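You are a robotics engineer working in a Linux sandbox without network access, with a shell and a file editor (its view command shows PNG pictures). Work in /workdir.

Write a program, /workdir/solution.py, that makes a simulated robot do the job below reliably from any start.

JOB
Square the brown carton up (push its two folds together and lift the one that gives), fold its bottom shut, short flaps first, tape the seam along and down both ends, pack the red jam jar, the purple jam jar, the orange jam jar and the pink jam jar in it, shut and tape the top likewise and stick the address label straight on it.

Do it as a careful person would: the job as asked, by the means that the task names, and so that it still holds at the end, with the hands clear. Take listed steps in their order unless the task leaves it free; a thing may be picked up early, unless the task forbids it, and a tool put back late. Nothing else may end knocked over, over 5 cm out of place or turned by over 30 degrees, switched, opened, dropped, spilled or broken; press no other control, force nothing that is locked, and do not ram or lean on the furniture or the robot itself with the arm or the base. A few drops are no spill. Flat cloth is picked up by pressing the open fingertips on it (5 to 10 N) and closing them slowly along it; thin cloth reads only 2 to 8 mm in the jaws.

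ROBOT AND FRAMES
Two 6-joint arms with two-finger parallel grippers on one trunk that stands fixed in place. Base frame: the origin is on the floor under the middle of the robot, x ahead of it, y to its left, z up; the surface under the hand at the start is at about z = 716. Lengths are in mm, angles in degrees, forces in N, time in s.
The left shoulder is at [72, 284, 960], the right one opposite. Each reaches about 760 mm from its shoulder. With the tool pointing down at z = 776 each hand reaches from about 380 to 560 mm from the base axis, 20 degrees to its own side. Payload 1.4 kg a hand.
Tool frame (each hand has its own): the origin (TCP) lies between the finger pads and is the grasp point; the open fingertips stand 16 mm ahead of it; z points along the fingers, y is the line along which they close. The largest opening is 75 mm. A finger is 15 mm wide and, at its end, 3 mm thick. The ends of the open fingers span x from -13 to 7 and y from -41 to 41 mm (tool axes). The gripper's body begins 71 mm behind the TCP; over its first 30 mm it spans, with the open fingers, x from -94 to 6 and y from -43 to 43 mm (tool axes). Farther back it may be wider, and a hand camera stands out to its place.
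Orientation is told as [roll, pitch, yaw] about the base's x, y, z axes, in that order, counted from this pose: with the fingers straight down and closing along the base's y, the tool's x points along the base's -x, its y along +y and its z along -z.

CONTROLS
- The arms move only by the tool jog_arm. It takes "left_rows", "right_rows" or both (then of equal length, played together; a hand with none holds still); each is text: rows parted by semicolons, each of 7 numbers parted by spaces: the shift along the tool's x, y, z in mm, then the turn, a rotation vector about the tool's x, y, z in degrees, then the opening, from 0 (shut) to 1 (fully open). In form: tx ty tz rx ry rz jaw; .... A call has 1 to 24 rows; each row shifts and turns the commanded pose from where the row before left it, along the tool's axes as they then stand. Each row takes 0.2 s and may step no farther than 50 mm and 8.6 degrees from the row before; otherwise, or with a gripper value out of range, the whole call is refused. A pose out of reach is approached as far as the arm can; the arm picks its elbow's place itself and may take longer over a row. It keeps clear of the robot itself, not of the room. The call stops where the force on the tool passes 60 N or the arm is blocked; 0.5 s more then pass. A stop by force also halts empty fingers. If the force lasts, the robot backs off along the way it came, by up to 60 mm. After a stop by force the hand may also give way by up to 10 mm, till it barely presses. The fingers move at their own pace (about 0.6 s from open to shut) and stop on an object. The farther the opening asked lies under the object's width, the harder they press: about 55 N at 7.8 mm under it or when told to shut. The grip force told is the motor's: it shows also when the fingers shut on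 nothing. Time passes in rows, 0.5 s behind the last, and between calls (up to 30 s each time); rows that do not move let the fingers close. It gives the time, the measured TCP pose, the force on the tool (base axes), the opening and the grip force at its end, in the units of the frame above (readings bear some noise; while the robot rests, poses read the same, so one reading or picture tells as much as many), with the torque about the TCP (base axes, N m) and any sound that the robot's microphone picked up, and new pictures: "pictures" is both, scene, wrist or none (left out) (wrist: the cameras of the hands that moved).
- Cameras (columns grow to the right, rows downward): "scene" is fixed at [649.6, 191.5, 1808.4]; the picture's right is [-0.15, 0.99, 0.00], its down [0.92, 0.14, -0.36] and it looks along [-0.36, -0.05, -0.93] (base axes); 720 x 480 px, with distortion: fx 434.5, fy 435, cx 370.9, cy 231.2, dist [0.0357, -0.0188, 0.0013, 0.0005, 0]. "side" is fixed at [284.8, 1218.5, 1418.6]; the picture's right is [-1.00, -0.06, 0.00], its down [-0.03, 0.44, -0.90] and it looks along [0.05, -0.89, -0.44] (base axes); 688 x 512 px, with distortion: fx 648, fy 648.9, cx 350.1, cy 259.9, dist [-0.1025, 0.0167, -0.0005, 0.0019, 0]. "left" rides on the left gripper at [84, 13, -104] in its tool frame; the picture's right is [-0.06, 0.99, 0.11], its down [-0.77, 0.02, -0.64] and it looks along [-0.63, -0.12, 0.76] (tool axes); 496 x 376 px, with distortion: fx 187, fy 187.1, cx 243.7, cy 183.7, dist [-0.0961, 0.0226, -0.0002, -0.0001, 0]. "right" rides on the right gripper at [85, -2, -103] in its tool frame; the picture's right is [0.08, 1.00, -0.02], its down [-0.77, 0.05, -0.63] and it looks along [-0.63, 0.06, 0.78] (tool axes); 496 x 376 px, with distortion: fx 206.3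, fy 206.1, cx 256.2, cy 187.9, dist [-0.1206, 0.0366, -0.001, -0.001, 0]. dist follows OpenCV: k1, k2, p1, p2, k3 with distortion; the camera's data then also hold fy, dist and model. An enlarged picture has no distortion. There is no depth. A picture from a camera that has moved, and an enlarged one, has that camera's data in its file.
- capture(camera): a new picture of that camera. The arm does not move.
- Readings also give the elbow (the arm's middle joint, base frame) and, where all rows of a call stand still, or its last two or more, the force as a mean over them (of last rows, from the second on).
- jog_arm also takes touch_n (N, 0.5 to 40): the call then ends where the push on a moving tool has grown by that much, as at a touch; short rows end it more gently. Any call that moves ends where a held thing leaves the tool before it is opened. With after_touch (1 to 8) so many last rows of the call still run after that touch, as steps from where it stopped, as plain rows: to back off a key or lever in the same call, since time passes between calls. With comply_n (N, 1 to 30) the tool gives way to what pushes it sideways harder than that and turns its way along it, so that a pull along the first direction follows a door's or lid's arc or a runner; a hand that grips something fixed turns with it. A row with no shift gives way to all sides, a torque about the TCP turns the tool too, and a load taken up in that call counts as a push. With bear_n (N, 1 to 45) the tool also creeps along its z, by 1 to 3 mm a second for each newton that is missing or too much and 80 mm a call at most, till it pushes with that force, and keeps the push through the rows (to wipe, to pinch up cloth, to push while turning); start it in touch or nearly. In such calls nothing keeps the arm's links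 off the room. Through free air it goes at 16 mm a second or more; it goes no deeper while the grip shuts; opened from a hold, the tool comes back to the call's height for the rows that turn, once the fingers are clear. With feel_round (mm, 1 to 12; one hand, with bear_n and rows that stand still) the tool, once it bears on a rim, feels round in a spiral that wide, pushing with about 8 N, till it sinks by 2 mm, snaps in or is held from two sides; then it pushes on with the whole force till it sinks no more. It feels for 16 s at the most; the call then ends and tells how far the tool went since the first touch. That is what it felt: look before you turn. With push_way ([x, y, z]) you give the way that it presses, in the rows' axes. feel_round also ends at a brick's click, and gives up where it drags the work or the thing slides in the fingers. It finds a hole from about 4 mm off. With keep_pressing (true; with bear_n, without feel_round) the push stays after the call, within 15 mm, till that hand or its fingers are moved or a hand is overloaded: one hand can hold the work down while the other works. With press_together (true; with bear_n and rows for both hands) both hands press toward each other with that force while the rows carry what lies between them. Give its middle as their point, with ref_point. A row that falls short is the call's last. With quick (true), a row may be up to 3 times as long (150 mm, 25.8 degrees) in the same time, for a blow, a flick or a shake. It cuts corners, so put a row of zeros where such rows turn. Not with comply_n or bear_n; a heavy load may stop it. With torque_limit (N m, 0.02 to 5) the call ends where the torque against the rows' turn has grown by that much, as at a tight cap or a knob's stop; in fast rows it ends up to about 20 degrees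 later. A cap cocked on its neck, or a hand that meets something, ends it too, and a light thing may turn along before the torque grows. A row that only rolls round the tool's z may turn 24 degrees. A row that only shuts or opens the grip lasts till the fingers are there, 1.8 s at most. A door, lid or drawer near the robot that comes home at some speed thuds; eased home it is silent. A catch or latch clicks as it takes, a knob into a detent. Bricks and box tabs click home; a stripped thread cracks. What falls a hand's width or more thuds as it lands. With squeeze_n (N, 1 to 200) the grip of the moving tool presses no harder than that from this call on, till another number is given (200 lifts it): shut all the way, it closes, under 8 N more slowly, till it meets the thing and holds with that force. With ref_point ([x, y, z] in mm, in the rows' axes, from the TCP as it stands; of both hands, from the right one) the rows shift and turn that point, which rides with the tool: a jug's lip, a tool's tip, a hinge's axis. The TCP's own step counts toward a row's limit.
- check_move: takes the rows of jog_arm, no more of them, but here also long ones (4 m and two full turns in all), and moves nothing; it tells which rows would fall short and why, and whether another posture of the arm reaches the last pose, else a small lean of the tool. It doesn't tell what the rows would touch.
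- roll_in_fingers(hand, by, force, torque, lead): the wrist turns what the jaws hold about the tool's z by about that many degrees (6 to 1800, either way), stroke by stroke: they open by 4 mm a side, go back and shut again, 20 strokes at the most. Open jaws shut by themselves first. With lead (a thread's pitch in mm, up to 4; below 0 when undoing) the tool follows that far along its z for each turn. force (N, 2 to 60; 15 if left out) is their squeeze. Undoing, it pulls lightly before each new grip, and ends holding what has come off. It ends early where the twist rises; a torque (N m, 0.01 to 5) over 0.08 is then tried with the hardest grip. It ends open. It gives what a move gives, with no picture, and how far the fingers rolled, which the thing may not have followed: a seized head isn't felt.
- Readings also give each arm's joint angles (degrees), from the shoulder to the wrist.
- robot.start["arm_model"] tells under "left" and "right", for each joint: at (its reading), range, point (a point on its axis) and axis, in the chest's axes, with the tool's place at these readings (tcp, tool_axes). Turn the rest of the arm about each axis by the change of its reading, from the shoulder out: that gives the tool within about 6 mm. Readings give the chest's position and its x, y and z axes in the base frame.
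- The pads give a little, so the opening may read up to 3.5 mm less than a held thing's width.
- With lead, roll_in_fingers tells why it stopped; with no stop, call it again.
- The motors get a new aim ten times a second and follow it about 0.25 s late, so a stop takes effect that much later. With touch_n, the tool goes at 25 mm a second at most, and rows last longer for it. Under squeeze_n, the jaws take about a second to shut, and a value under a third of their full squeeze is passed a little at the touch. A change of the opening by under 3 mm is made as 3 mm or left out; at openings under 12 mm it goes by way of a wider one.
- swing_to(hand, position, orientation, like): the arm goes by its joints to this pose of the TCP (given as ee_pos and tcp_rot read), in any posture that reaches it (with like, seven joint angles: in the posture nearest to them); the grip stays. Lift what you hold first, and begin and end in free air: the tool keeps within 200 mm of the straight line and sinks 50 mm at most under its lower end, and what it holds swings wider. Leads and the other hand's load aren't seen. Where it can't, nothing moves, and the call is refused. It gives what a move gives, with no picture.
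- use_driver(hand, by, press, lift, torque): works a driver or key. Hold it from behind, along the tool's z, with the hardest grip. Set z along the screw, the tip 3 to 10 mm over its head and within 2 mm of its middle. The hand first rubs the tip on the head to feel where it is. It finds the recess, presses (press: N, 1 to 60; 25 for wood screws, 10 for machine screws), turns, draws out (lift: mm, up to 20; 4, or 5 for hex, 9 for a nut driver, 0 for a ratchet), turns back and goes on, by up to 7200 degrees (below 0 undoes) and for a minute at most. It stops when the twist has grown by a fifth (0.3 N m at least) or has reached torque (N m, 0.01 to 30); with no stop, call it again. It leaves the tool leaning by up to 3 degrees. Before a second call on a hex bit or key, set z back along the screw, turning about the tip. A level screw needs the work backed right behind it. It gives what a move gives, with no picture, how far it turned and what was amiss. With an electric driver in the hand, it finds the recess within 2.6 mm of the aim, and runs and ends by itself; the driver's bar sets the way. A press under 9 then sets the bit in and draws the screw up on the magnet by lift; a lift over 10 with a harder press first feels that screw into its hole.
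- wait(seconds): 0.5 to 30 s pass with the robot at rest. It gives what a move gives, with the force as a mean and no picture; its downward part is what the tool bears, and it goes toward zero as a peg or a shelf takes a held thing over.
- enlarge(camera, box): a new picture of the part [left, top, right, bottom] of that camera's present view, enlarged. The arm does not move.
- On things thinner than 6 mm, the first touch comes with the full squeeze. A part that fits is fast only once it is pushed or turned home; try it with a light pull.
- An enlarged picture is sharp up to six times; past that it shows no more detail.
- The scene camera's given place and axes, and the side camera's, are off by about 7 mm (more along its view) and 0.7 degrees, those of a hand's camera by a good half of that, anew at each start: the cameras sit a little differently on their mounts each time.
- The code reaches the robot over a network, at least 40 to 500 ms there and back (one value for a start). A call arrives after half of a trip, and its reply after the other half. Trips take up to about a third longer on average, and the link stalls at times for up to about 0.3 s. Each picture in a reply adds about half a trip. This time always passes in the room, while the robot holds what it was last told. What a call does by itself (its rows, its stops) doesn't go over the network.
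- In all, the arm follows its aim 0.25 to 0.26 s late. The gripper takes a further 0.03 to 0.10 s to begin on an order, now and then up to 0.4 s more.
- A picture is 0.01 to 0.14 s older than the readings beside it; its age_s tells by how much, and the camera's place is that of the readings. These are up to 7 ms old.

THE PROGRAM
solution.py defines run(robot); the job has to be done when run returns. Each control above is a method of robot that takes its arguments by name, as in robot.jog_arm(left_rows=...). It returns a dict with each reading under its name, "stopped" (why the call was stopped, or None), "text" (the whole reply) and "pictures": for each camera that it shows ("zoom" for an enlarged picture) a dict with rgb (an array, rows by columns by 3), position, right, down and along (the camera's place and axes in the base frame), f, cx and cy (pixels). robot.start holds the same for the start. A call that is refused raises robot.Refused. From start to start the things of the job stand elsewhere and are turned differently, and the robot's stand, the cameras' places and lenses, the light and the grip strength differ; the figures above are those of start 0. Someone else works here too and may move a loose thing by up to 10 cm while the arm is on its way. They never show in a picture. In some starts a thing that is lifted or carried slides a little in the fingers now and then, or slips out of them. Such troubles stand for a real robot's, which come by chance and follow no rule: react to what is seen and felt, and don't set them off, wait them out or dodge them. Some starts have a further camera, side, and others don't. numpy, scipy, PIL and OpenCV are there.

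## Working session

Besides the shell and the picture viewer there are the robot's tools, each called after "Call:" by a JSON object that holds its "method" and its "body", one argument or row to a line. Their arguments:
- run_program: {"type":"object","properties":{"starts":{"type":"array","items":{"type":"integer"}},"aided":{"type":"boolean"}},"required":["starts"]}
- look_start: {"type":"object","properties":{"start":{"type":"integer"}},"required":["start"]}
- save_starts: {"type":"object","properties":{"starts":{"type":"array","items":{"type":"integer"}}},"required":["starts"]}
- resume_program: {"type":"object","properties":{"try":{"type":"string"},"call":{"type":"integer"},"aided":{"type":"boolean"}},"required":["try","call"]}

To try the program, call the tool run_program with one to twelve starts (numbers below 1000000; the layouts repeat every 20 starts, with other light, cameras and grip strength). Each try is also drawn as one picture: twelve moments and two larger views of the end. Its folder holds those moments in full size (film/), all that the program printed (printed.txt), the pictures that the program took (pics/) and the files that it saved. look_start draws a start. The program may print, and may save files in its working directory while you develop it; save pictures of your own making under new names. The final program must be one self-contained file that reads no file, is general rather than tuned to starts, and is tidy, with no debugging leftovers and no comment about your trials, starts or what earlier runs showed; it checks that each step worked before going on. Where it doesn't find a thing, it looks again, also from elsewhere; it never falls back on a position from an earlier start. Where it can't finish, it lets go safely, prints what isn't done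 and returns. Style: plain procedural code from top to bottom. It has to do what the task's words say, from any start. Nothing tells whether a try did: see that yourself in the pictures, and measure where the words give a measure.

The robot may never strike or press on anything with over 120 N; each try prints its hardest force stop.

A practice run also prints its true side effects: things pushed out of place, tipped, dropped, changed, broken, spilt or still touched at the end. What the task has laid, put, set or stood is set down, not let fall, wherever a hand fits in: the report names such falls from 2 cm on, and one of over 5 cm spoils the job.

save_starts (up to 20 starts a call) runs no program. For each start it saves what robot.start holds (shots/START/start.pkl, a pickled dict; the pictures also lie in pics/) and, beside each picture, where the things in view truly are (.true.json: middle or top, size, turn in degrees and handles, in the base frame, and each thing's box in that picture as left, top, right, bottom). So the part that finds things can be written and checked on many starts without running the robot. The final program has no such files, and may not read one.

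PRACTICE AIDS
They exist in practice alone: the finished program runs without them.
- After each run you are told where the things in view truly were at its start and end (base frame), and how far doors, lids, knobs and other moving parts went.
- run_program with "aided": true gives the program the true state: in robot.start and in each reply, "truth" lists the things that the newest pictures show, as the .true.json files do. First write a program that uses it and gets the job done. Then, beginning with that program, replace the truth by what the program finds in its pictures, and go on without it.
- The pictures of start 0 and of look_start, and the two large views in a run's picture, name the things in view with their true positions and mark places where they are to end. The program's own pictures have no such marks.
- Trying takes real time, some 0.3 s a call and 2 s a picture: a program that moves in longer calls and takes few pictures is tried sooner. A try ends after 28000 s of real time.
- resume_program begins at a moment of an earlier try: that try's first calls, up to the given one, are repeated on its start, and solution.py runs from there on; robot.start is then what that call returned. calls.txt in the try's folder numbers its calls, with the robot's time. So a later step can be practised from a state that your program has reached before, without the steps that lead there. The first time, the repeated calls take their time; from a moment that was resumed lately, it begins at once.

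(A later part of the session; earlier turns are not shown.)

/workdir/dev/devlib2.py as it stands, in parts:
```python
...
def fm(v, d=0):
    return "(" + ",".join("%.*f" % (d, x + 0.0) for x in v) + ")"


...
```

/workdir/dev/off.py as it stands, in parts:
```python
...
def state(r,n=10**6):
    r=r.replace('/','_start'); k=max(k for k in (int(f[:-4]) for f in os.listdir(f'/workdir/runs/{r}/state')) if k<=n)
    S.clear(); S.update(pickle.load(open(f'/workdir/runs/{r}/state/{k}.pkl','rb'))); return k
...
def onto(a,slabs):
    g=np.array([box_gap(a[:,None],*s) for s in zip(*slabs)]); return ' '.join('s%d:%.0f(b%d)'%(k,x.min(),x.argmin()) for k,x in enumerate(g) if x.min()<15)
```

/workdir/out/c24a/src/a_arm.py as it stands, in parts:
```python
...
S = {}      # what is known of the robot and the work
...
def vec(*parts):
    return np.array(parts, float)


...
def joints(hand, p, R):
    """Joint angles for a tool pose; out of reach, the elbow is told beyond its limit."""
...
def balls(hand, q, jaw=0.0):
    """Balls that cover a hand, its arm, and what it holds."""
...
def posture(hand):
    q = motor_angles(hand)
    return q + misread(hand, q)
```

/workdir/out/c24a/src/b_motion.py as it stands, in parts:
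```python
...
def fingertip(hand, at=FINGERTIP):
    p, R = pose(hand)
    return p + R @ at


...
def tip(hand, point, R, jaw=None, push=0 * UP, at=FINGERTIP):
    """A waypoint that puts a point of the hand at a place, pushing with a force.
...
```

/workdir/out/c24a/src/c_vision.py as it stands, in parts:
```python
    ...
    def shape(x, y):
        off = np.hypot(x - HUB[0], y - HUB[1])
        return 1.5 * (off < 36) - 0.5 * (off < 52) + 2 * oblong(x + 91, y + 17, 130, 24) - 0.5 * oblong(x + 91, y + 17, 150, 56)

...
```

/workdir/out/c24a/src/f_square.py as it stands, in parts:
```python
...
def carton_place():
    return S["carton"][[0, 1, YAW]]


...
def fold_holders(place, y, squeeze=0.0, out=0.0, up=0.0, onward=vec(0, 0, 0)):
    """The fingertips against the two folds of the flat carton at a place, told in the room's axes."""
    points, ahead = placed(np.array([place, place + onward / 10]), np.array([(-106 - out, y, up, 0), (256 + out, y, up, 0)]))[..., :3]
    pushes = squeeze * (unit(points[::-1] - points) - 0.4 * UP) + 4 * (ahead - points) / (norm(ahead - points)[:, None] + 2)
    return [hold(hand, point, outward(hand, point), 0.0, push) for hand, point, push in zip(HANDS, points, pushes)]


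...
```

```bash
cd /workdir; grep -n -E "=====|TROUBLE|tray|lid|spot|!!" runs/127_start210/log.txt | cut -c1-170 | head -70; cat src/i_pack.py
```

```text
1:[0] ===== 0 find the things 0
58:[61] tray (0.91,408.00,-192.00,42.00,180.00)
59:[62] lid  0.86 (408.0,-266.0,791.0,24.0)
60:[62] lid  0.80 (337.0,-184.0,791.0,24.0)
61:[62] lid  0.79 (459.0,-202.0,791.0,24.0)
62:[62] lid  0.78 (423.0,-131.0,791.0,24.0)
63:[62] spot (400,80,40) park (232,548,-60)
64:[62] ===== 1 lay the tape gun ready 131
70:[76] ===== 2 square the carton up 175
105:[137] ===== 3 stand the carton up 439
111:[151] ===== 4 shut and tape the bottom 484
181:[263] ===== 5 turn the carton over 907
190:[283] ===== 6 set the carton ready 962
199:[307] ===== 7 pack the red jam jar 1003
200:[309] tray (0.92,432.00,-184.00,33.00,180.00)
201:[310] lid  0.86 (417.0,-254.0,791.0,24.0)
202:[310] lid  0.80 (480.0,-200.0,791.0,24.0)
203:[310] lid  0.78 (362.0,-161.0,791.0,24.0)
204:[314] lid  0.86 (417.0,-254.0,791.0,24.0)
205:[314] lid  0.80 (480.0,-200.0,791.0,24.0)
206:[314] lid  0.78 (362.0,-161.0,791.0,24.0)
210:[319] lid  0.84 (417.0,-254.0,791.0,24.0)
211:[319] lid  0.81 (362.0,-161.0,791.0,24.0)
212:[319] lid  0.80 (480.0,-200.0,791.0,24.0)
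216:[324] lid  0.79 (362.0,-161.0,791.0,24.0)
217:[324] lid  0.78 (417.0,-255.0,791.0,24.0)
218:[324] lid  0.68 (480.0,-198.0,791.0,25.5)
219:[329] lid  0.80 (417.0,-255.0,791.0,24.0)
220:[329] lid  0.79 (362.0,-161.0,791.0,23.5)
221:[329] lid  0.77 (480.0,-200.0,791.0,24.0)
222:[330] TROUBLE the set of jars was not found <lambda>:2614 pack_jar:2373 take_jar:2264 see_jars:1159 search:1103
226:[340] tray (0.92,432.00,-184.00,33.00,180.00)
227:[341] lid  0.86 (417.0,-254.0,791.0,24.0)
228:[341] lid  0.80 (480.0,-200.0,791.0,24.0)
229:[341] lid  0.78 (362.0,-161.0,791.0,24.0)
233:[357] tray (0.92,432.00,-184.00,33.00,180.00)
234:[358] lid  0.86 (417.0,-254.0,791.0,24.0)
235:[358] lid  0.79 (480.0,-200.0,791.0,24.0)
236:[358] lid  0.79 (362.0,-162.0,791.0,24.0)
237:[362] lid  0.86 (417.0,-254.0,791.0,24.0)
238:[362] lid  0.80 (480.0,-200.0,791.0,24.0)
239:[362] lid  0.79 (362.0,-162.0,791.0,24.0)
243:[367] lid  0.84 (417.0,-254.0,791.0,24.0)
244:[367] lid  0.81 (362.0,-161.0,791.0,24.0)
245:[367] lid  0.79 (480.0,-200.0,791.0,24.0)
249:[372] lid  0.82 (417.0,-254.0,791.0,24.0)
250:[372] lid  0.79 (362.0,-161.0,791.0,24.0)
251:[372] lid  0.68 (480.0,-198.0,791.0,25.5)
252:[377] lid  0.80 (417.0,-255.0,791.0,24.0)
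253:[377] lid  0.79 (362.0,-161.0,791.0,24.0)
254:[377] lid  0.77 (480.0,-200.0,791.0,24.0)
255:[378] TROUBLE the set of jars was not found <lambda>:2614 pack_jar:2373 take_jar:2264 see_jars:1159 search:1103
259:[388] tray (0.92,432.00,-184.00,33.00,180.00)
260:[389] lid  0.86 (417.0,-254.0,791.0,24.0)
261:[389] lid  0.80 (480.0,-200.0,791.0,24.0)
262:[389] lid  0.79 (362.0,-161.0,791.0,24.0)
265:[404] tray (0.92,432.00,-184.00,33.00,180.00)
266:[405] lid  0.86 (417.0,-254.0,791.0,24.0)
267:[405] lid  0.79 (480.0,-200.0,791.0,24.0)
268:[405] lid  0.78 (362.0,-162.0,791.0,24.0)
269:[409] lid  0.86 (417.0,-254.0,791.0,24.0)
270:[409] lid  0.79 (480.0,-200.0,791.0,24.0)
271:[409] lid  0.78 (362.0,-162.0,791.0,24.0)
275:[414] lid  0.84 (417.0,-254.0,791.0,24.0)
276:[414] lid  0.81 (362.0,-161.0,791.0,24.0)
277:[414] lid  0.79 (480.0,-200.0,791.0,24.0)
281:[419] lid  0.82 (417.0,-255.0,791.0,24.0)
282:[419] lid  0.79 (362.0,-161.0,791.0,24.0)
283:[419] lid  0.69 (480.0,-198.0,791.0,25.5)
284:[424] lid  0.80 (417.0,-255.0,791.0,24.0)


# ---------------------------------------------------------------- packing the jars

JAMS = {"red": (1.05, 0.2, -0.8), "purple": (0.4, -0.1, -0.9), "orange": (0.7, 0.85, -0.4), "pink": (0.85, -0.1, -0.3)}
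SLOTS = {"red": (46, 36), "purple": (46, -36), "orange": (-46, 36), "pink": (-46, -36)}
ON_LID = vec(-2, 0, -3)


def jam_samples(view, lids, lid):
    """The colours that a picture shows of a jar's side, between its lid and its paper band."""
    toward = atan(*(view["eye"] - lid[:3])[1::-1]) + np.linspace(-45, 45, 9)
    points = lid[:3] + lid[3] * np.array([(1.08 * cos(angle), 1.08 * sin(angle), -down) for angle in toward for down in (0.75, 0.9, 1.05)])
    nearer = jar_boxes([one for one in lids if norm(one[:3] - view["eye"]) < norm(lid[:3] - view["eye"])])
    seen = in_sight(view, points) & ~pierced(view, points, joined(disc(lid[:3] - 10 * UP, lid[3] + 3), carton_slabs(S["carton"]), *[slab(*box) for box in nearer]))
    return sample(view["hues"], project(view, points[None]))[0][seen]


def first_jar(robot, lids, colours):
    """The lid of the jar with the first of the colours. One jam that stays hidden is told from the others."""
    def mismatch(order):
        return sum(norm(np.median(samples[k], axis=0) - JAMS[colour]) ** 2 for k, colour in zip(order, colours) if len(samples[k]) >= 12)

    if len(lids) == 1:
        return lids[0]
    views = []
    for unseen, count in enumerate((3, 6)):
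        views += close_views(robot, "right", np.array(lids)[:, :3] - 20 * UP, (0.5, 0.7), count)
        samples = [np.vstack([jam_samples(view, lids, lid) for view in views]) for lid in lids]
        if sum(len(some) < 12 for some in samples) <= unseen:
            log("jams", *[fm(lid[:2]) + fm(np.median(k, axis=0) * 100) + str(len(k)) for lid, k in zip(lids, samples) if len(k)], fm(sorted(map(mismatch, itertools.permutations(range(len(lids)))))[:2], 2))  #DEV
            return lids[min(itertools.permutations(range(len(lids))), key=mismatch)[0]]
    raise Trouble("the jams' colours cannot be seen")


def jar_grasp(lid):
    """The tool's axes for taking a jar by its lid, as upright as the reach and the neighbours allow."""
    def merit(option):
        R = about(2, option[0]) @ about(1, option[1]) @ about(0, option[2]) @ DOWN_POSE
        least = ease([hold("right", lid[:3] + UP * rise, R, 1.0, at=ON_LID) for rise in (0, 28)], ())
        return min(least, 16) + min(least, 24) / 4 - norm(option[1:]) / 2 - abs(wrap(option[0])) / 100, R

    best = max(grid(np.arange(-180, 180, 12), (0, 5, -5, 10, -10, 16, -16), (0, 6, -6)), key=lambda option: merit(option)[0])
    log("grasp", fm(best), "%.0f" % merit(best)[0])  #DEV
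    return merit(best)[1]


def take_jar(robot, colours):
    """Takes the jar of the first of the colours that are left, and gives its height."""
    for _ in range(4):
        lids = see_jars(robot, overview(robot), len(colours))
        lid = first_jar(robot, lids, colours)
        others = jar_boxes([one for one in lids if one is not lid])
        S["things"]["jars"] = others
        R = jar_grasp(lid)
        S["things"]["jars"] = jar_boxes(lids)
        swing(robot, watching("left", carton_frame()[0], 40), tip("right", lid[:3] + 55 * UP, R, 1.0))
        again = find_lids(look(robot, "right"), lid, 45, lid[2] - S["table"], lid[3] + np.arange(-0.5, 2.1, 0.5))
        if again and norm(again[0][:2] - lid[:2]) < 25:
            break
    else:
        raise Trouble("the jar does not stay in its place")
    # The hand's camera judges best across its view.
    lid[:2] += (R @ ((again[0] - lid)[:3] @ R * (0.5, 1, 0)))[:2]
    height, around = JAR_SHAPE * lid[3], [hold("right", lid[:3], R, 1.0, at=ON_LID)]
    home_in(robot, ROOM, shifted(around, 28 * UP))
    work(robot, ROOM, around, step=8)
    grip(robot, right=0.0)
    peek_jars(robot, "gripped")  #DEV
    if abs(opening("right") - 2 * lid[3]) > 7:
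        raise Trouble("the jar was missed")
    S["things"]["jars"] = others
    take_up(ROOM, [hold("right", lid[:3], R, at=ON_LID)], np.array([(*ON_LID - down * R[2], lid[3] + 4) for down in (22, height - 22)]), 1.4, -30 * R[2])
    work(robot, ROOM, [hold("right", lid[:3] + UP * rise, R, at=ON_LID) for rise in (28, 98)])
    work(robot, ROOM, [hold("right", lid[:3] + 100 * UP + from_beam("right"), R, at=ON_LID)])
    return ON_LID - height * R[2]


def jar_maps(view):
    """Maps, at the height of a lying jar's middle, of colours that are neither the tray's nor the table's, and of gold."""
    def foreign(hues):
        return np.minimum(norm((hues - tray)[..., :2]), norm(hues[..., :2])) * 4 - 0.4

    points = table_grid(MAP_X, MAP_Y, 30)
    known = joined(*[slab(*box) for name, boxes in S["things"].items() if name != "tray" for box in boxes])
    free = (S["on table"] > -12) & (norm(points - BASE["right"]) < 600) & in_sight(view, points) & ~covered(view, known, 1, 30)
    bare = free & (norm(points[..., :2] - S["tray"][:2]) < 90)
    tray = np.median(sample(view["hues"], project(view, points))[bare], axis=0) if bare.any() else 0 * X
    return from_above(view, foreign, 30) * free, from_above(view, gold, 30) * free


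def find_fallen_jar(views):
    """The x and y of a jar that lies on its side and the way to its lid, or None."""
    bodies, lids = np.swapaxes([jar_maps(view) for view in views], 0, 1)
    sights = (bodies != 0).sum(axis=0) + 0.3
    lid = (lids > 0).sum(axis=0) / sights > 0.32
    body = bodies.sum(axis=0) / sights * (cv2.blur(1.0 * lid, (41, 41)) > 0.003)
    DEV["maps"] = body, lid  #DEV
    score, (x, y, yaw) = best_match(body, lambda x, y: 3 * oblong(x, y, 68, 50) - oblong(x, y, 84, 66), np.arange(0, 180, 6), 56)
    offsets = table_grid(MAP_X - x, MAP_Y - y)[lid, :2]
    offsets = offsets[norm(offsets) < 46]
    log("fallen %.2f" % score, fm((x, y, yaw)), len(offsets))  #DEV
    if score > 0.45 and len(offsets) > 4:
        way = atan(*offsets.mean(axis=0)[::-1])
        return vec(x, y, way + wrap(yaw - way, 90))


def stand_jar_up(robot, place):
    """Takes a lying jar across its middle, tilts it nearly upright on a free spot and lets it settle.
    A jar so hemmed in that it can be taken only from straight above is first laid down there."""
    def grasp(slant, side, along):
        return [hold("right", along * X, lean(-X, slant, side * X), 1.0, at=vec(-2, 0, -1))]

    frame = lying(place, floor_under(place) + 26)
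    option = easiest(grid((42, 35, 28, 21, 5, -15), (1, -1), (3, -12, 16)), lambda option: [moved(frame, shifted(grasp(*option), rise * UP)) for rise in (0, 80)], 12)
    around = grasp(*option)
    reach(robot, frame, shifted(around, 80 * UP))
    home_in(robot, frame, shifted(around, 60 * UP))
    work(robot, frame, around, step=8)
    grip(robot, right=0.0)
    peek_jars(robot, "across %s" % option)  #DEV
    if not 42 < opening("right") < 60:
        raise Trouble("the fallen jar was missed")
    take_up(frame, with_jaw(around, 0.0), vec(0, 0, 0, 42)[None], 1.4, 0 * X)
    work(robot, frame, shifted(with_jaw(around, 0.0), 80 * UP))
    tilt = 45 + option[0] if option[0] > 20 else 0
    around = moved((UP * (34 * sin(tilt) + 25 * cos(tilt)), about(1, -tilt)), around)
    places = grid(*S["tray"][:2, None] + np.arange(-180, 181, 15), np.arange(-180, 180, 15))
    goal = lying(best_place(places, vec(-15, 0, -8, 42)[None], [around, shifted(around, 70 * UP)], leeway=0)[0], 0)
    log("goal", fm(goal[0]), fm(rotvec(goal[1])))  #DEV
    reach(robot, goal, shifted(with_jaw(around, 0.0), 70 * UP), step=22)
    work(robot, goal, with_jaw(around, 0.0), step=6)
    let_loose("right")
    grip(robot, right=(opening("right") + 4) / 75)
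    grip(robot, right=1.0)
    work(robot, goal, shifted(around, 70 * UP, 20))


def pick_up_fallen(robot, count):
    """Stands jars up till so many stand, or no more are seen to lie."""
    for _ in range(count):
        view = overview(robot)
        S["tray"] = search(robot, "tray", find_tray, "right", view)
        lids = find_jars(robot, view, count, 0.58)
        S["things"].update(tray=tray_boxes(S["tray"]), jars=jar_boxes(lids))
        if len(lids) == count:
            return
        middle = lying(S["tray"], 30)[0]
        place = find_fallen_jar([look(robot, "scene", middle, 380), *close_views(robot, "right", middle + grid((-130, 0, 130), (-130, 0, 130), [0]), (0.85, 1), 4)])
        if place is None:
            return
        stand_jar_up(robot, place)


def pack_jar(robot, colour):
    colours = list(JAMS)[list(JAMS).index(colour):]
    if S["failures"]:
        open_wide(robot)
        pick_up_fallen(robot, len(colours))
    foot = take_jar(robot, colours)
    slot = vec(*SLOTS[colour], 0)

    def lowered(height, jaw=0.0):
        """The jar over its slot; it passes the flaps' edges nearer to the middle."""
        point = slot * np.interp(height, (105, 135), (1, 0.5)) + (height + 2 * CARD - ON_BOTTOM) * UP
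        return [hold("right", point, axes(-UP, slot * Y), jaw, at=foot)]

    def locate(robot):
        return see_standing(robot, ("left",), free=())

    frame = approach(robot, locate(robot), lowered(192), locate)
    home_in(robot, frame, lowered(188))
    home_in(robot, frame, sum(map(lowered, np.linspace(165, 45, 5)), []), step=12)
    work(robot, frame, lowered(20), lowered(-2), step=8)
    peek_jars(robot, "in", frame)  #DEV
    if opening("right") < 35:
        raise Trouble("the jar was lost")
    let_loose("right")
    work(robot, frame, lowered(0))
    jaw = (opening("right") + 14) / 75
    grip(robot, right=jaw)
    work(robot, frame, *[lowered(height, jaw) for height in np.linspace(25, 160, 6)], step=15)
    peek_jars(robot, "out", frame)  #DEV
    middle, A = see_standing(robot, (), ("left",))
    lid = middle + A @ slot, 30, norm(foot - ON_LID) + 2 * CARD
    search(robot, "packed jar", lambda _, view: find_lids(view, *lid, clearness=0.38) or None, "right", look(robot, "right"))
```

View /workdir/runs/127_start210/film.png

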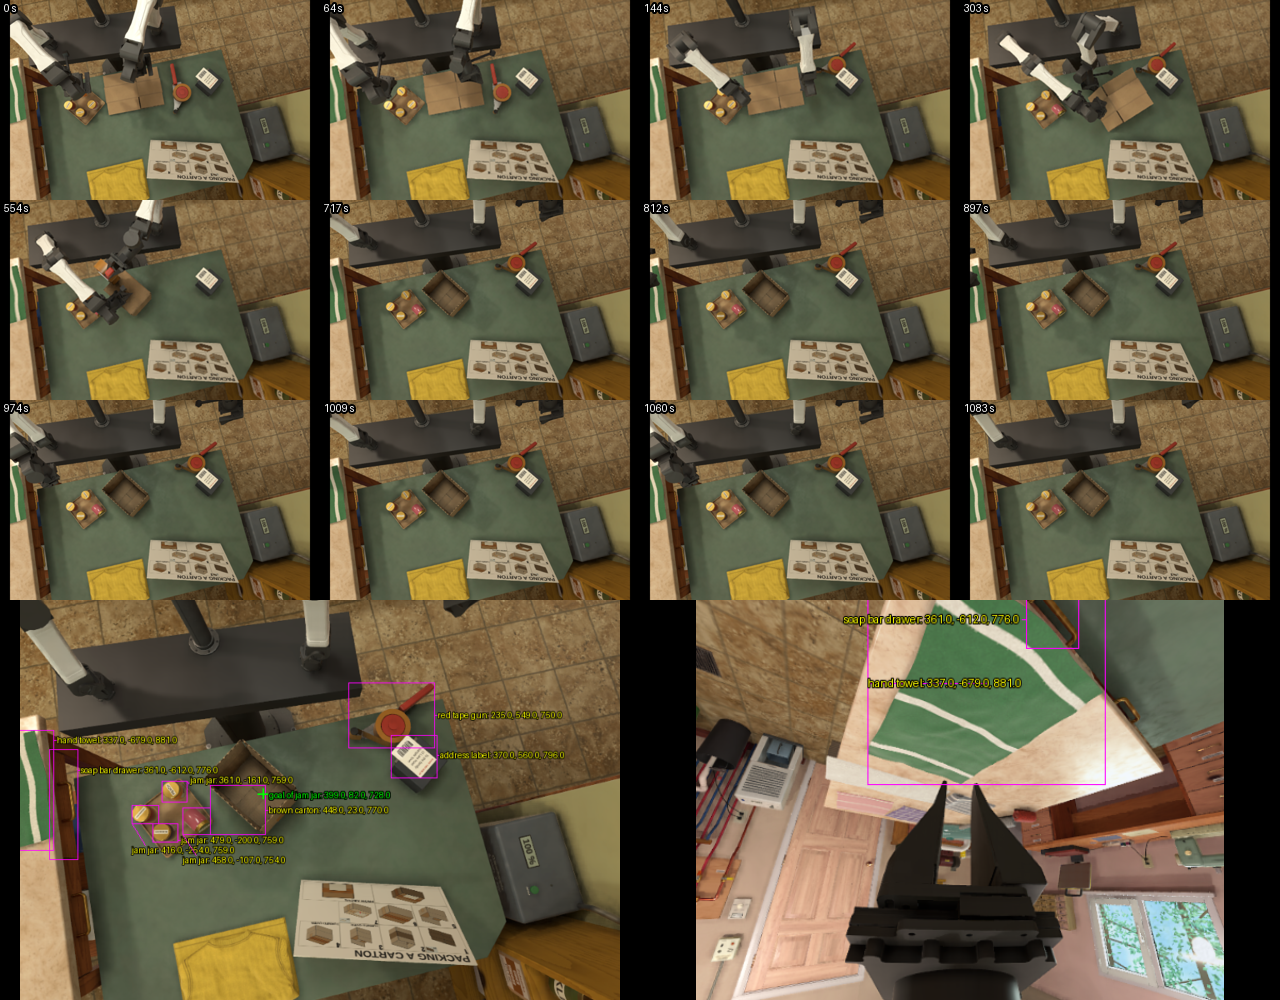

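```bash
cd /workdir; sed -n 70,104p runs/127_start210/log.txt | cut -c1-170; grep fallen runs/127_start210/log.txt; cat src/f_square.py; python3 - <<'E'
import cv2,glob,numpy as np
fs=sorted(glob.glob('runs/127_start210/film/*.png'))
ims=[cv2.imread(f) for f in fs[1:4]]
print(ims[0].shape)
h,w=ims[0].shape[:2]
cv2.imwrite('out/a.png',np.hstack([cv2.resize(i[int(h*.15):int(h*.75),int(w*.1):int(w*.6)],None,fx=1.6,fy=1.6) for i in ims]))
E
```

```text
[76] ===== 2 square the carton up 175
[77] see 1 (358,187,721) y-87 t0 r0 sk2 (0,0,3,-0)(0,0,0,0) (0.91) sd0.7 
[77] flat goal (460,210,-70) 9
[77] y -25.0 18.0 [26, 9, 8]
[79]    renew l inf (2.0,1.0,-13.5) (-0.4,0.4,0.2)
[80] see 1 (358,187,721) y-87 t0 r0 sk2 (0,0,3,-0)(0,0,0,0) (0.91) sd0.7 
[84] see 1 (442,196,721) y-89 t0 r0 sk2 (0,0,4,-0)(0,0,0,0) (0.93) sd0.7 
[84] y 0.0 18.0 [13, 19, 0]
[86] see 1 (442,196,721) y-89 t0 r0 sk2 (0,0,3,-0)(0,0,0,0) (0.97) sd0.7 
[90] see 1 (466,204,721) y-69 t0 r0 sk2 (0,0,3,-0)(0,0,0,0) (0.94) sd0.8 
[90] y 25.0 18.0 [3, 2, 1]
[92] see 1 (466,204,721) y-69 t0 r0 sk2 (0,0,3,0)(0,0,1,0) (0.97) sd0.8 
[95] see 1 (467,221,721) y-66 t0 r0 sk2 (0,0,3,0)(0,0,1,0) (0.98) sd0.8 
[95] y 25.0 18.0 [29, 14, 1]
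[97] see 1 (468,221,721) y-66 t0 r0 sk2 (0,0,3,0)(0,0,1,0) (0.98) sd0.8 
[100] see 1 (471,210,721) y-67 t0 r0 sk2 (0,0,3,0)(0,0,1,0) (0.98) sd0.8 
[102] see 1 (472,210,721) y-67 t0 r0 sk2 (0,0,3,0)(0,0,1,0) (0.99) sd0.8 
[104]    renew r 16 (2.4,-0.4,2.1) (0.0,0.0,0.0)
[107] @ lifted L(523,155,12) F(1,-2,-22) g0 R(507,53,106) F(4,2,2) g75
[109] see 1 (472,210,721) y-67 t0 r0 sk2 (0,0,-37,0)(0,0,1,0) (1.00) sd0.9 
[112]    renew l 19 (0.4,0.8,-2.0) (0.0,0.1,-0.0)
[114] see 1 (473,210,721) y-67 t0 r0 sk2 (0,-1,-39,0)(0,0,1,0) (0.97) sd0.7 
[116] @ pinned L(392,97,0) F(4,1,-25) g0 R(489,-68,5) F(-0,2,-3) g0
[118] @ opened L(393,97,1) F(4,0,-25) g0 R(426,67,145) F(-1,2,0) g0
[121] see 1 (474,211,721) y-67 t0 r0 sk30 (0,-1,-40,1)(0,0,1,0) (0.99,0.99,0.99,0.98,0.98) sd0.7 
[121]    ~lean r 19
[123] see 1 (474,211,721) y-67 t0 r0 sk30 (0,-1,-41,1)(0,1,1,0) (0.98) sd0.7 
[123]    ~lean r 19
[124]    ~lean r 19
[125]    ~lean r 22
[127] @ over L(374,142,1) F(5,1,-27) g0 R(458,188,97) F(1,10,-9) g0
[128]    ~lean r 22
[132] see 1 (475,214,721) y-66 t0 r0 sk91 (0,-0,-41,1)(0,1,1,0) (0.84,0.30,0.26,0.52,0.53) sd17.5 
[134]    renew r 19 (-1.4,0.6,0.4) (-0.0,0.8,-0.1)
[137] see 3 (477,212,721) y-66 t0 r0 sk92 (0,1,-40,-0)(0,0,0,0) (0.86,0.26,0.26,0.30,0.85) sd0.6 
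[354] fallen 0.00 (60,-720,174) 0
[401] fallen 0.00 (60,-720,174) 0
[448] fallen 0.00 (60,-720,174) 0
[496] fallen 0.00 (60,-720,174) 0


# ---------------------------------------------------------------- keeping track of the carton

def note_carton(numbers):
    S["carton"], S["things"]["carton"] = numbers, list(zip(*carton_slabs(numbers)))


def relocated(view, numbers):
    """The carton's numbers after a search for its shape all round the place where it was."""
    seen, found = from_above(view, card), []
    for turned in range(-40, 41, 8):
        trial = numbers + turned * np.eye(15)[YAW]
        inside = distance_inside(covered(view, carton_slabs(trial), 0))
        weights = np.where(inside > 0, np.where(inside < 20, 1, 0.4), -1.0 * (inside > -20)).astype(np.float32)
        _, score, _, (j, i) = cv2.minMaxLoc(cv2.matchTemplate(np.pad(seen, 45), weights, cv2.TM_CCORR))
        trial[:2] += vec(i - 45, j - 45) * CELL * (view["eye"][2] - numbers[2]) / (view["eye"][2] - S["table"])
        found.append((score, *trial))
    return vec(*max(found)[1:])


def see_carton(robot, doubt, cameras=(), free=HANDS, others=(), rare=()):
    """Measures the carton's numbers that are in doubt, starting from the known ones, from other guesses and, if these fit badly, from rare ones.
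    If it is not plain to see, the free hands make way and look as well."""
    def fitted(guess):
        return fit(views, brown, carton_slabs, guess, doubt, (24, 14, 8, 5, 4))

    for enough, blur, angle in ((0.55, 4, 0), (0.42, 5.5, 12), (0.42, 7, 0)):
        middle = carton_slabs(S["carton"])[0].mean(axis=0)
        views = [look(robot, "scene", middle, 300)] + [look(robot, camera) for camera in cameras]
        fits = [fitted(guess) for guess in (S["carton"], *others)]
        if max(share for *_, share in fits) < 0.8:
            fits += [fitted(fitted(relocated(views[0], guess))[0]) for guess in (S["carton"], *others[:1])]
        if max(share for *_, share in fits) < 0.65:
            fits += [fitted(guess) for guess in rare]
        numbers, cover, share = max(fits, key=lambda found: found[2] + 0.025 * (found is fits[0]))
        tell_carton(views, numbers, doubt, cover, [f[2] for f in fits])  #DEV
        if share > enough and cover[0, 0] + cover[1, 1] < blur ** 2:
            return note_carton(numbers)
        cameras = free
        swing(robot, **{hand: watching(hand, middle, angle if hand == "left" else -angle) for hand in free})
    raise Trouble("the carton was not found")


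def see_lying(robot, skews=()):
    """The frame of the carton that lies on its front wall."""
    others = [np.r_[S["carton"][:SKEW], skew, S["carton"][SKEW + 1:]] for skew in skews]
    see_carton(robot, vec(20, 20, 0, 8, 0, 0, 20 * (S["carton"][SKEW] > 5), 0, 2, 10, 2, 0, 2, 2, 2), others=others)
    return lying(carton_place(), 0)


def carton_place():
    return S["carton"][[0, 1, YAW]]


# ---------------------------------------------------------------- squaring up

NEAR_PAD = vec(0, 37.5, 6)


def face_holder(force):
    return [hold("left", vec(75, 25, 9), lean(X, 40, -Y - X), 0.0, -UP * force)]


def flap_lifter(angle, force):
    """The open right hand with its near pad against the edge of the upper layer's long flap."""
    inward, onward = vec(0, cos(angle), -sin(angle)), vec(0, sin(angle), cos(angle))
    push = force * (inward * np.interp(angle, (10, 45), (1, 0.1)) + onward * np.interp(angle, (0, 4, 25), (-0.4, 0.4, 1.7)))
    return [hold("right", vec(160, -HALF_HIGH, 9.5) - FLAP * inward, lean(Y, 14 + angle / 3, X), 1.0, push, NEAR_PAD)]


def layer_holder(x, force):
    return [hold("left", vec(x, -111, CARD), axes(vec(0.4, 0.68, -1), 0.15 * Y - X), 0.0, -UP * force)]


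def fold_pusher(angle):
    push = vec(-np.interp(angle, (10, 45), (11, 6)), 0, np.interp(angle, (2, 14, 40), (0, 2, 0)))
    return [hold("right", vec(100 + 150 * cos(angle), -100, 150 * sin(angle) - 5), lean(-X, 15, -Y), 0.0, push)]


def wall_pusher(angle, force):
    part = np.interp(angle, (40, 90), (0, 1))
    point = 100 * X + (150 - 20 * part) * vec(cos(angle), 0, sin(angle)) - (1 - part) * vec(5, 0, 12) - 15 * Y
    push = force * (part * vec(-sin(angle), 0, cos(angle)) - 1.5 * (1 - part) * X)
    return [hold("right", point, lean(-X, 36, 0.5 * X - Y), 0.0, push)]


def squaring_place(places=grid(np.arange(420, 540, 10), np.arange(-90, 240, 10), np.arange(-110, -69, 5))):
    """The best of some places for squaring the flat carton up, and the room there."""
    bulk = grid(np.linspace(-100, 250, 9), np.linspace(-124, 124, 7), [15], [0])
    bulk = np.vstack([bulk * (1, 1, 0.3, 1), *[grid([-103 - rise], np.linspace(-120, 120, 7), [rise], [-8]) for rise in (30, 58, 80, 106)]])
    stages = [face_holder(20) + shifted(flap_lifter(0, 0), -12 * Y), face_holder(20) + flap_lifter(70, 0),
              layer_holder(78, 22) + shifted(fold_pusher(2), 16 * X), fold_pusher(75), layer_holder(30, 22)]
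    return best_place(places, bulk, stages, ("carton",), norm((places - carton_place()) * (1, 1, 3)) / 60)


def fold_holders(place, y, squeeze=0.0, out=0.0, up=0.0, onward=vec(0, 0, 0)):
    """The fingertips against the two folds of the flat carton at a place, told in the room's axes."""
    points, ahead = placed(np.array([place, place + onward / 10]), np.array([(-106 - out, y, up, 0), (256 + out, y, up, 0)]))[..., :3]
    pushes = squeeze * (unit(points[::-1] - points) - 0.4 * UP) + 4 * (ahead - points) / (norm(ahead - points)[:, None] + 2)
    return [hold(hand, point, outward(hand, point), 0.0, push) for hand, point, push in zip(HANDS, points, pushes)]


def slide_flat(robot):
    """Slides the flat carton between the hands to where both can work on it."""
    goal, most = squaring_place()
    aim = goal
    log("flat goal", fm(goal), round(most))  #DEV
    for _ in range(4):
        if squaring_place(carton_place()[None])[1] > min(most - 5, 15):
            return
        out, y = easiest(grid((18, 11, 5), (25, 0, 50, -25, 75, -50, 95)),
                         lambda option: [fold_holders(place, option[1], 0, option[0]) for place in np.linspace(carton_place(), aim, 3)], 18)
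        log("y", y, out, [round(ease(fold_holders(place, y, 0, out))) for place in np.linspace(carton_place(), goal, 3)])  #DEV
        reach(robot, ROOM, fold_holders(carton_place(), y, 0, out, 60))
        see_lying(robot)
        start = carton_place()
        work(robot, ROOM, *[fold_holders(start, y, *stage) for stage in ((0, out, 30), (0, out, -2), (5, 0, 0))],
             *[fold_holders(place, y, 5, onward=aim - start) for place in np.linspace(start, aim, 6)],
             *[fold_holders(aim, y, *stage) for stage in ((5, 0, 0), (0, out, 0), (0, out, 60))], step=10)
        note_carton(np.r_[goal[:2], S["carton"][2], goal[2], S["carton"][TIP:]])
        see_lying(robot)
        aim = goal + np.clip(aim - goal + 0.7 * (goal - carton_place()), (-30, -30, -8), (30, 30, 8))
    if squaring_place(carton_place()[None])[1] < min(most - 12, 5):
        raise Trouble("the carton does not slide")


def open_folds(robot):
    """Bends up a flap of the upper layer, pins the lower layer there, and pushes the far fold in and up."""
    beside = shifted(flap_lifter(0, 0), -12 * Y)
    hover = shifted(face_holder(0) + beside, 45 * UP)
    frame = approach(robot, lying(carton_place(), 0), hover, see_lying)
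    work(robot, frame, hover, face_holder(0) + beside, face_holder(20) + beside)
    work(robot, frame, flap_lifter(0, 0), *[flap_lifter(angle, 4) for angle in (0, *sweep(4, 66))], step=7, or_less=True)
    peek(robot, "lifted")  #DEV
    work(robot, frame, face_holder(20) + flap_lifter(52, 0), face_holder(0) + shifted(flap_lifter(45, 0), vec(0, -15, 15)),
         shifted(face_holder(0) + flap_lifter(45, 0), vec(0, 0, 70)))
    S["carton"][BOTTOM][2] = -34
    beside = shifted(fold_pusher(2), 16 * X)
    hover = shifted(layer_holder(78, 0), 0, 50) + shifted(beside, 45 * UP)
    frame = approach(robot, see_lying(robot), hover, see_lying)
    work(robot, frame, hover, layer_holder(78, 0) + beside, layer_holder(78, 22) + shifted(fold_pusher(2), -3 * UP))
    peek(robot, "pinned")  #DEV
    work(robot, frame, *map(fold_pusher, sweep(2, 75)), step=7)
    peek(robot, "opened")  #DEV
    work(robot, frame, layer_holder(78, 22) + shifted(fold_pusher(65), 70 * X), layer_holder(78, 0), shifted(layer_holder(78, 0), 0, 50))
    S["carton"][SKEW] = 28


def set_creases(robot):
    """Pushes the half-open carton far over and holds it there, so that it springs back to square."""
    skew = S["carton"][SKEW]
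    beside = shifted(wall_pusher(skew, 0), 35 * X)
    hover = shifted(layer_holder(30, 0), 0, 50) + shifted(beside, 30 * UP)
    frame = approach(robot, lying(carton_place(), 0), hover, see_lying)
    work(robot, frame, hover, layer_holder(30, 0) + beside, layer_holder(30, 22) + wall_pusher(skew, 0))
    work(robot, frame, *[wall_pusher(angle, 4) for angle in sweep(skew, 140)])
    peek(robot, "over")  #DEV
    robot.wait(seconds=25)
    work(robot, frame, *[wall_pusher(angle, 2) for angle in sweep(132, 84)], shifted(wall_pusher(75, 0), 60 * X))
    work(robot, frame, layer_holder(30, 0), shifted(layer_holder(30, 0), 0, 50))
    S["carton"][SKEW] = 88


def square_up(robot):
    for _ in range(8):
        see_lying(robot, (24, 10, 45, 66) if S["carton"][SKEW] > 5 else ())
        if S["carton"][SKEW] > 78:
            return
        if S["carton"][SKEW] > 17:
            set_creases(robot)
        else:
            slide_flat(robot)
            open_folds(robot)
    raise Trouble("the carton does not stay square")
(400, 640, 3)
```

View /workdir/out/a.png

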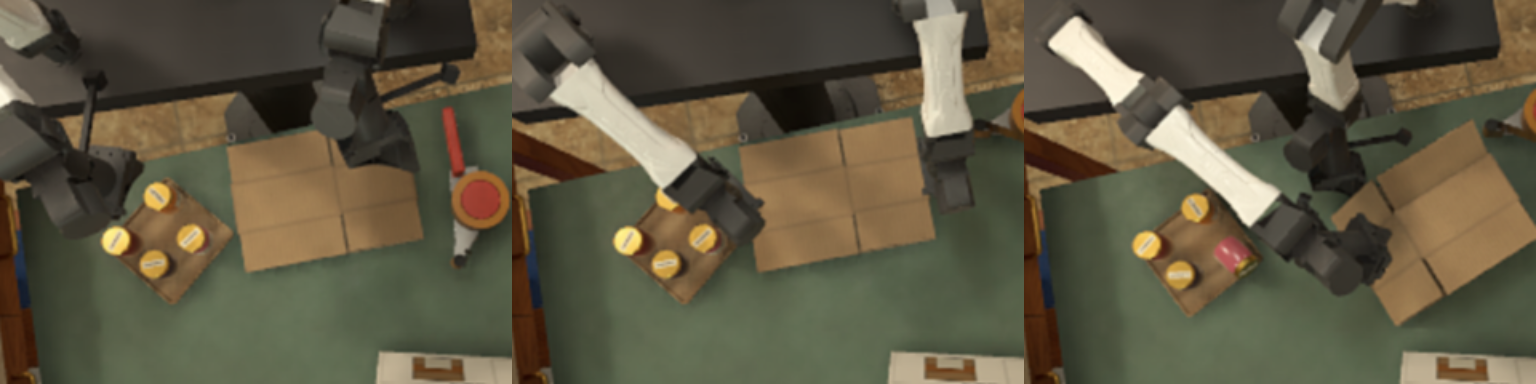

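```bash
cd /workdir && grep -h "^\[[0-9]*\] y " runs/127_start*/log.txt runs/125_start*/log.txt | awk '{printf "%s %s %s%s%s; ",$3,$4,$5,$6,$7}'; echo; ls runs/127_start210 runs/127_start210/my 2>/dev/null | head -20;  sed -n 1,25p dev/v.py; cat > /tmp/t.py <<'E'
exec(open('/workdir/dev/off.py').read())
for r,n,y,goal in (('127/210',80,-25,vec(460,210,-70)),):
    state(r,n); start=carton_place()
    for place in np.linspace(start,goal,8):
      o=[]
      for sq in (0,5):
        hand,p,R,jaw,push,at=fold_holders(place,y,sq,onward=(goal-start)*(sq>0))[1]
        q=joints(hand,*tip(hand,p,R,jaw,push,at)[:2]); b=balls(hand,q,0)
        o.append({k:onto(b,list(zip(*v))) for k,v in S['things'].items() if k in('tray','jars')})
      print(fm(place),fm(p),o[0]['tray'],'|',o[0]['jars'][:30],'|| pushed',o[1]['tray'],o[1]['jars'][:30])
    for k in (80,81,82,83):
        state(r,k); b=balls('right',posture('right'),0); print(k,fm(fingertip('right')),S['reading']['right_ft_force'],fm(fingertip('left')),{k:onto(b,list(zip(*v)))[:40] for k,v in S['things'].items() if k in('tray','jars')})
E
python3 /tmp/t.py;  python3 dev/v.py 3 560 127/210:77,84,90,342,345,348,351,354
```

```text
75.0 18.0 [24,61,40]; 25.0 18.0 [49,49,49]; 25.0 18.0 [42,52,48]; 25.0 18.0 [36,39,42]; 25.0 18.0 [37,33,56]; 25.0 18.0 [42,56,56]; 25.0 18.0 [21,47,49]; 25.0 18.0 [53,30,47]; -50.0 18.0 [19,27,31]; 50.0 18.0 [20,58,57]; 25.0 18.0 [27,34,33]; 25.0 18.0 [64,58,56]; 25.0 18.0 [59,58,56]; 25.0 18.0 [50,53,56]; 25.0 18.0 [55,56,56]; 25.0 18.0 [26,58,50]; 25.0 18.0 [39,44,50]; 25.0 18.0 [48,49,50]; 25.0 18.0 [43,47,50]; 25.0 18.0 [46,48,50]; 25.0 18.0 [47,48,50]; 25.0 18.0 [45,47,50]; -25.0 18.0 [26,9,8]; 0.0 18.0 [13,19,0]; 25.0 18.0 [3,2,1]; 25.0 18.0 [29,14,1]; 25.0 18.0 [35,36,55]; 25.0 18.0 [54,55,55]; 25.0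 18.0 [54,54,55]; 25.0 18.0 [20,47,49]; 25.0 18.0 [52,31,47]; 25.0 18.0 [27,41,47]; -50.0 18.0 [19,31,40]; 75.0 18.0 [23,61,40]; 25.0 18.0 [50,49,49]; 25.0 18.0 [28,53,50]; 95.0 18.0 [30,46,36]; 25.0 18.0 [61,61,58]; 25.0 18.0 [60,59,58]; 25.0 18.0 [59,59,58]; 75.0 18.0 [24,54,52]; 25.0 18.0 [53,52,57]; 25.0 18.0 [49,54,57]; 25.0 18.0 [56,57,57]; -50.0 18.0 [24,22,19]; 25.0 18.0 [65,58,57]; 25.0 18.0 [59,58,57]; 25.0 18.0 [51,54,57]; 25.0 18.0 [33,54,48]; 25.0 18.0 [26,58,50]; 25.0 18.0 [37,43,50]; 25.0 18.0 [51,54,50]; 25.0 18.0 [49,49,50]; 
runs/127_start210:
calls.txt
film
film.png
fits.pkl
log.txt
moves.pkl
pics
printed.txt
solution.py
state
views
# usage: v.py cols width run:call[,call...] ...   (montage of kept views -> out/a.png)
import sys,glob,pickle,cv2
from PIL import Image,ImageDraw
cols,w=int(sys.argv[1]),int(sys.argv[2]); ims=[]
for a in sys.argv[3:]:
    r,cs=a.split(':'); r=r.replace('/','_start')
    for c in cs.split(','):
        for f in glob.glob('/workdir/runs/%s/views/%03d_*'%(r,int(c))):
            i=Image.fromarray(cv2.imdecode(pickle.load(open(f,'rb'))['rgb'],1)); i=i.resize((w,int(i.height*w/i.width)),Image.LANCZOS)
            ImageDraw.Draw(i).text((3,3),r+' '+c,fill=(255,255,0)); ims.append(i)
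rows=[ims[k:k+cols] for k in range(0,len(ims),cols)]; hs=[max(i.height for i in r) for r in rows]
M=Image.new('RGB',(w*cols,sum(hs)))
for j,r in enumerate(rows):
    for k,i in enumerate(r): M.paste(i,(k*w,sum(hs[:j])))
M.save('/workdir/out/a.png')
(358,187,-87) (344,-70,719)  |  || pushed  
(372,190,-85) (370,-67,719)  | s14:14(b10) s15:14(b10) || pushed  
(387,194,-82) (396,-63,719) s0:4(b0) | s13:14(b10) s14:11(b10) s15:11 || pushed  
(402,197,-80) (422,-60,719) s0:-2(b0) | s13:11(b10) s14:12(b10) || pushed  
(416,200,-77) (447,-55,719)  |  || pushed  
(431,203,-75) (473,-50,719)  |  || pushed  
(445,207,-72) (499,-45,719)  | s12:8(b18) s14:12(b18) s15:8(b || pushed  s14:9(b18) s15:9(b18)
(460,210,-70) (524,-39,719)  | s12:3(b18) s13:4(b18) s14:-2(b || pushed  s13:10(b18) s14:7(b18) s15:7(b
80 (345,-85,780) [-0.3, -0.8, -0.1] (326,311,779) {'tray': '', 'jars': ''}
81 (349,-72,723) [-6.0, -8.0, 3.1] (345,290,721) {'tray': '', 'jars': ''}
82 (419,-65,723) [-11.3, -6.3, 12.6] (445,296,723) {'tray': 's0:-7(b0)', 'jars': 's13:10(b10) s14:10(b10)'}
83 (528,-55,774) [-0.8, -0.1, -0.5] (392,317,779) {'tray': '', 'jars': ''}
```

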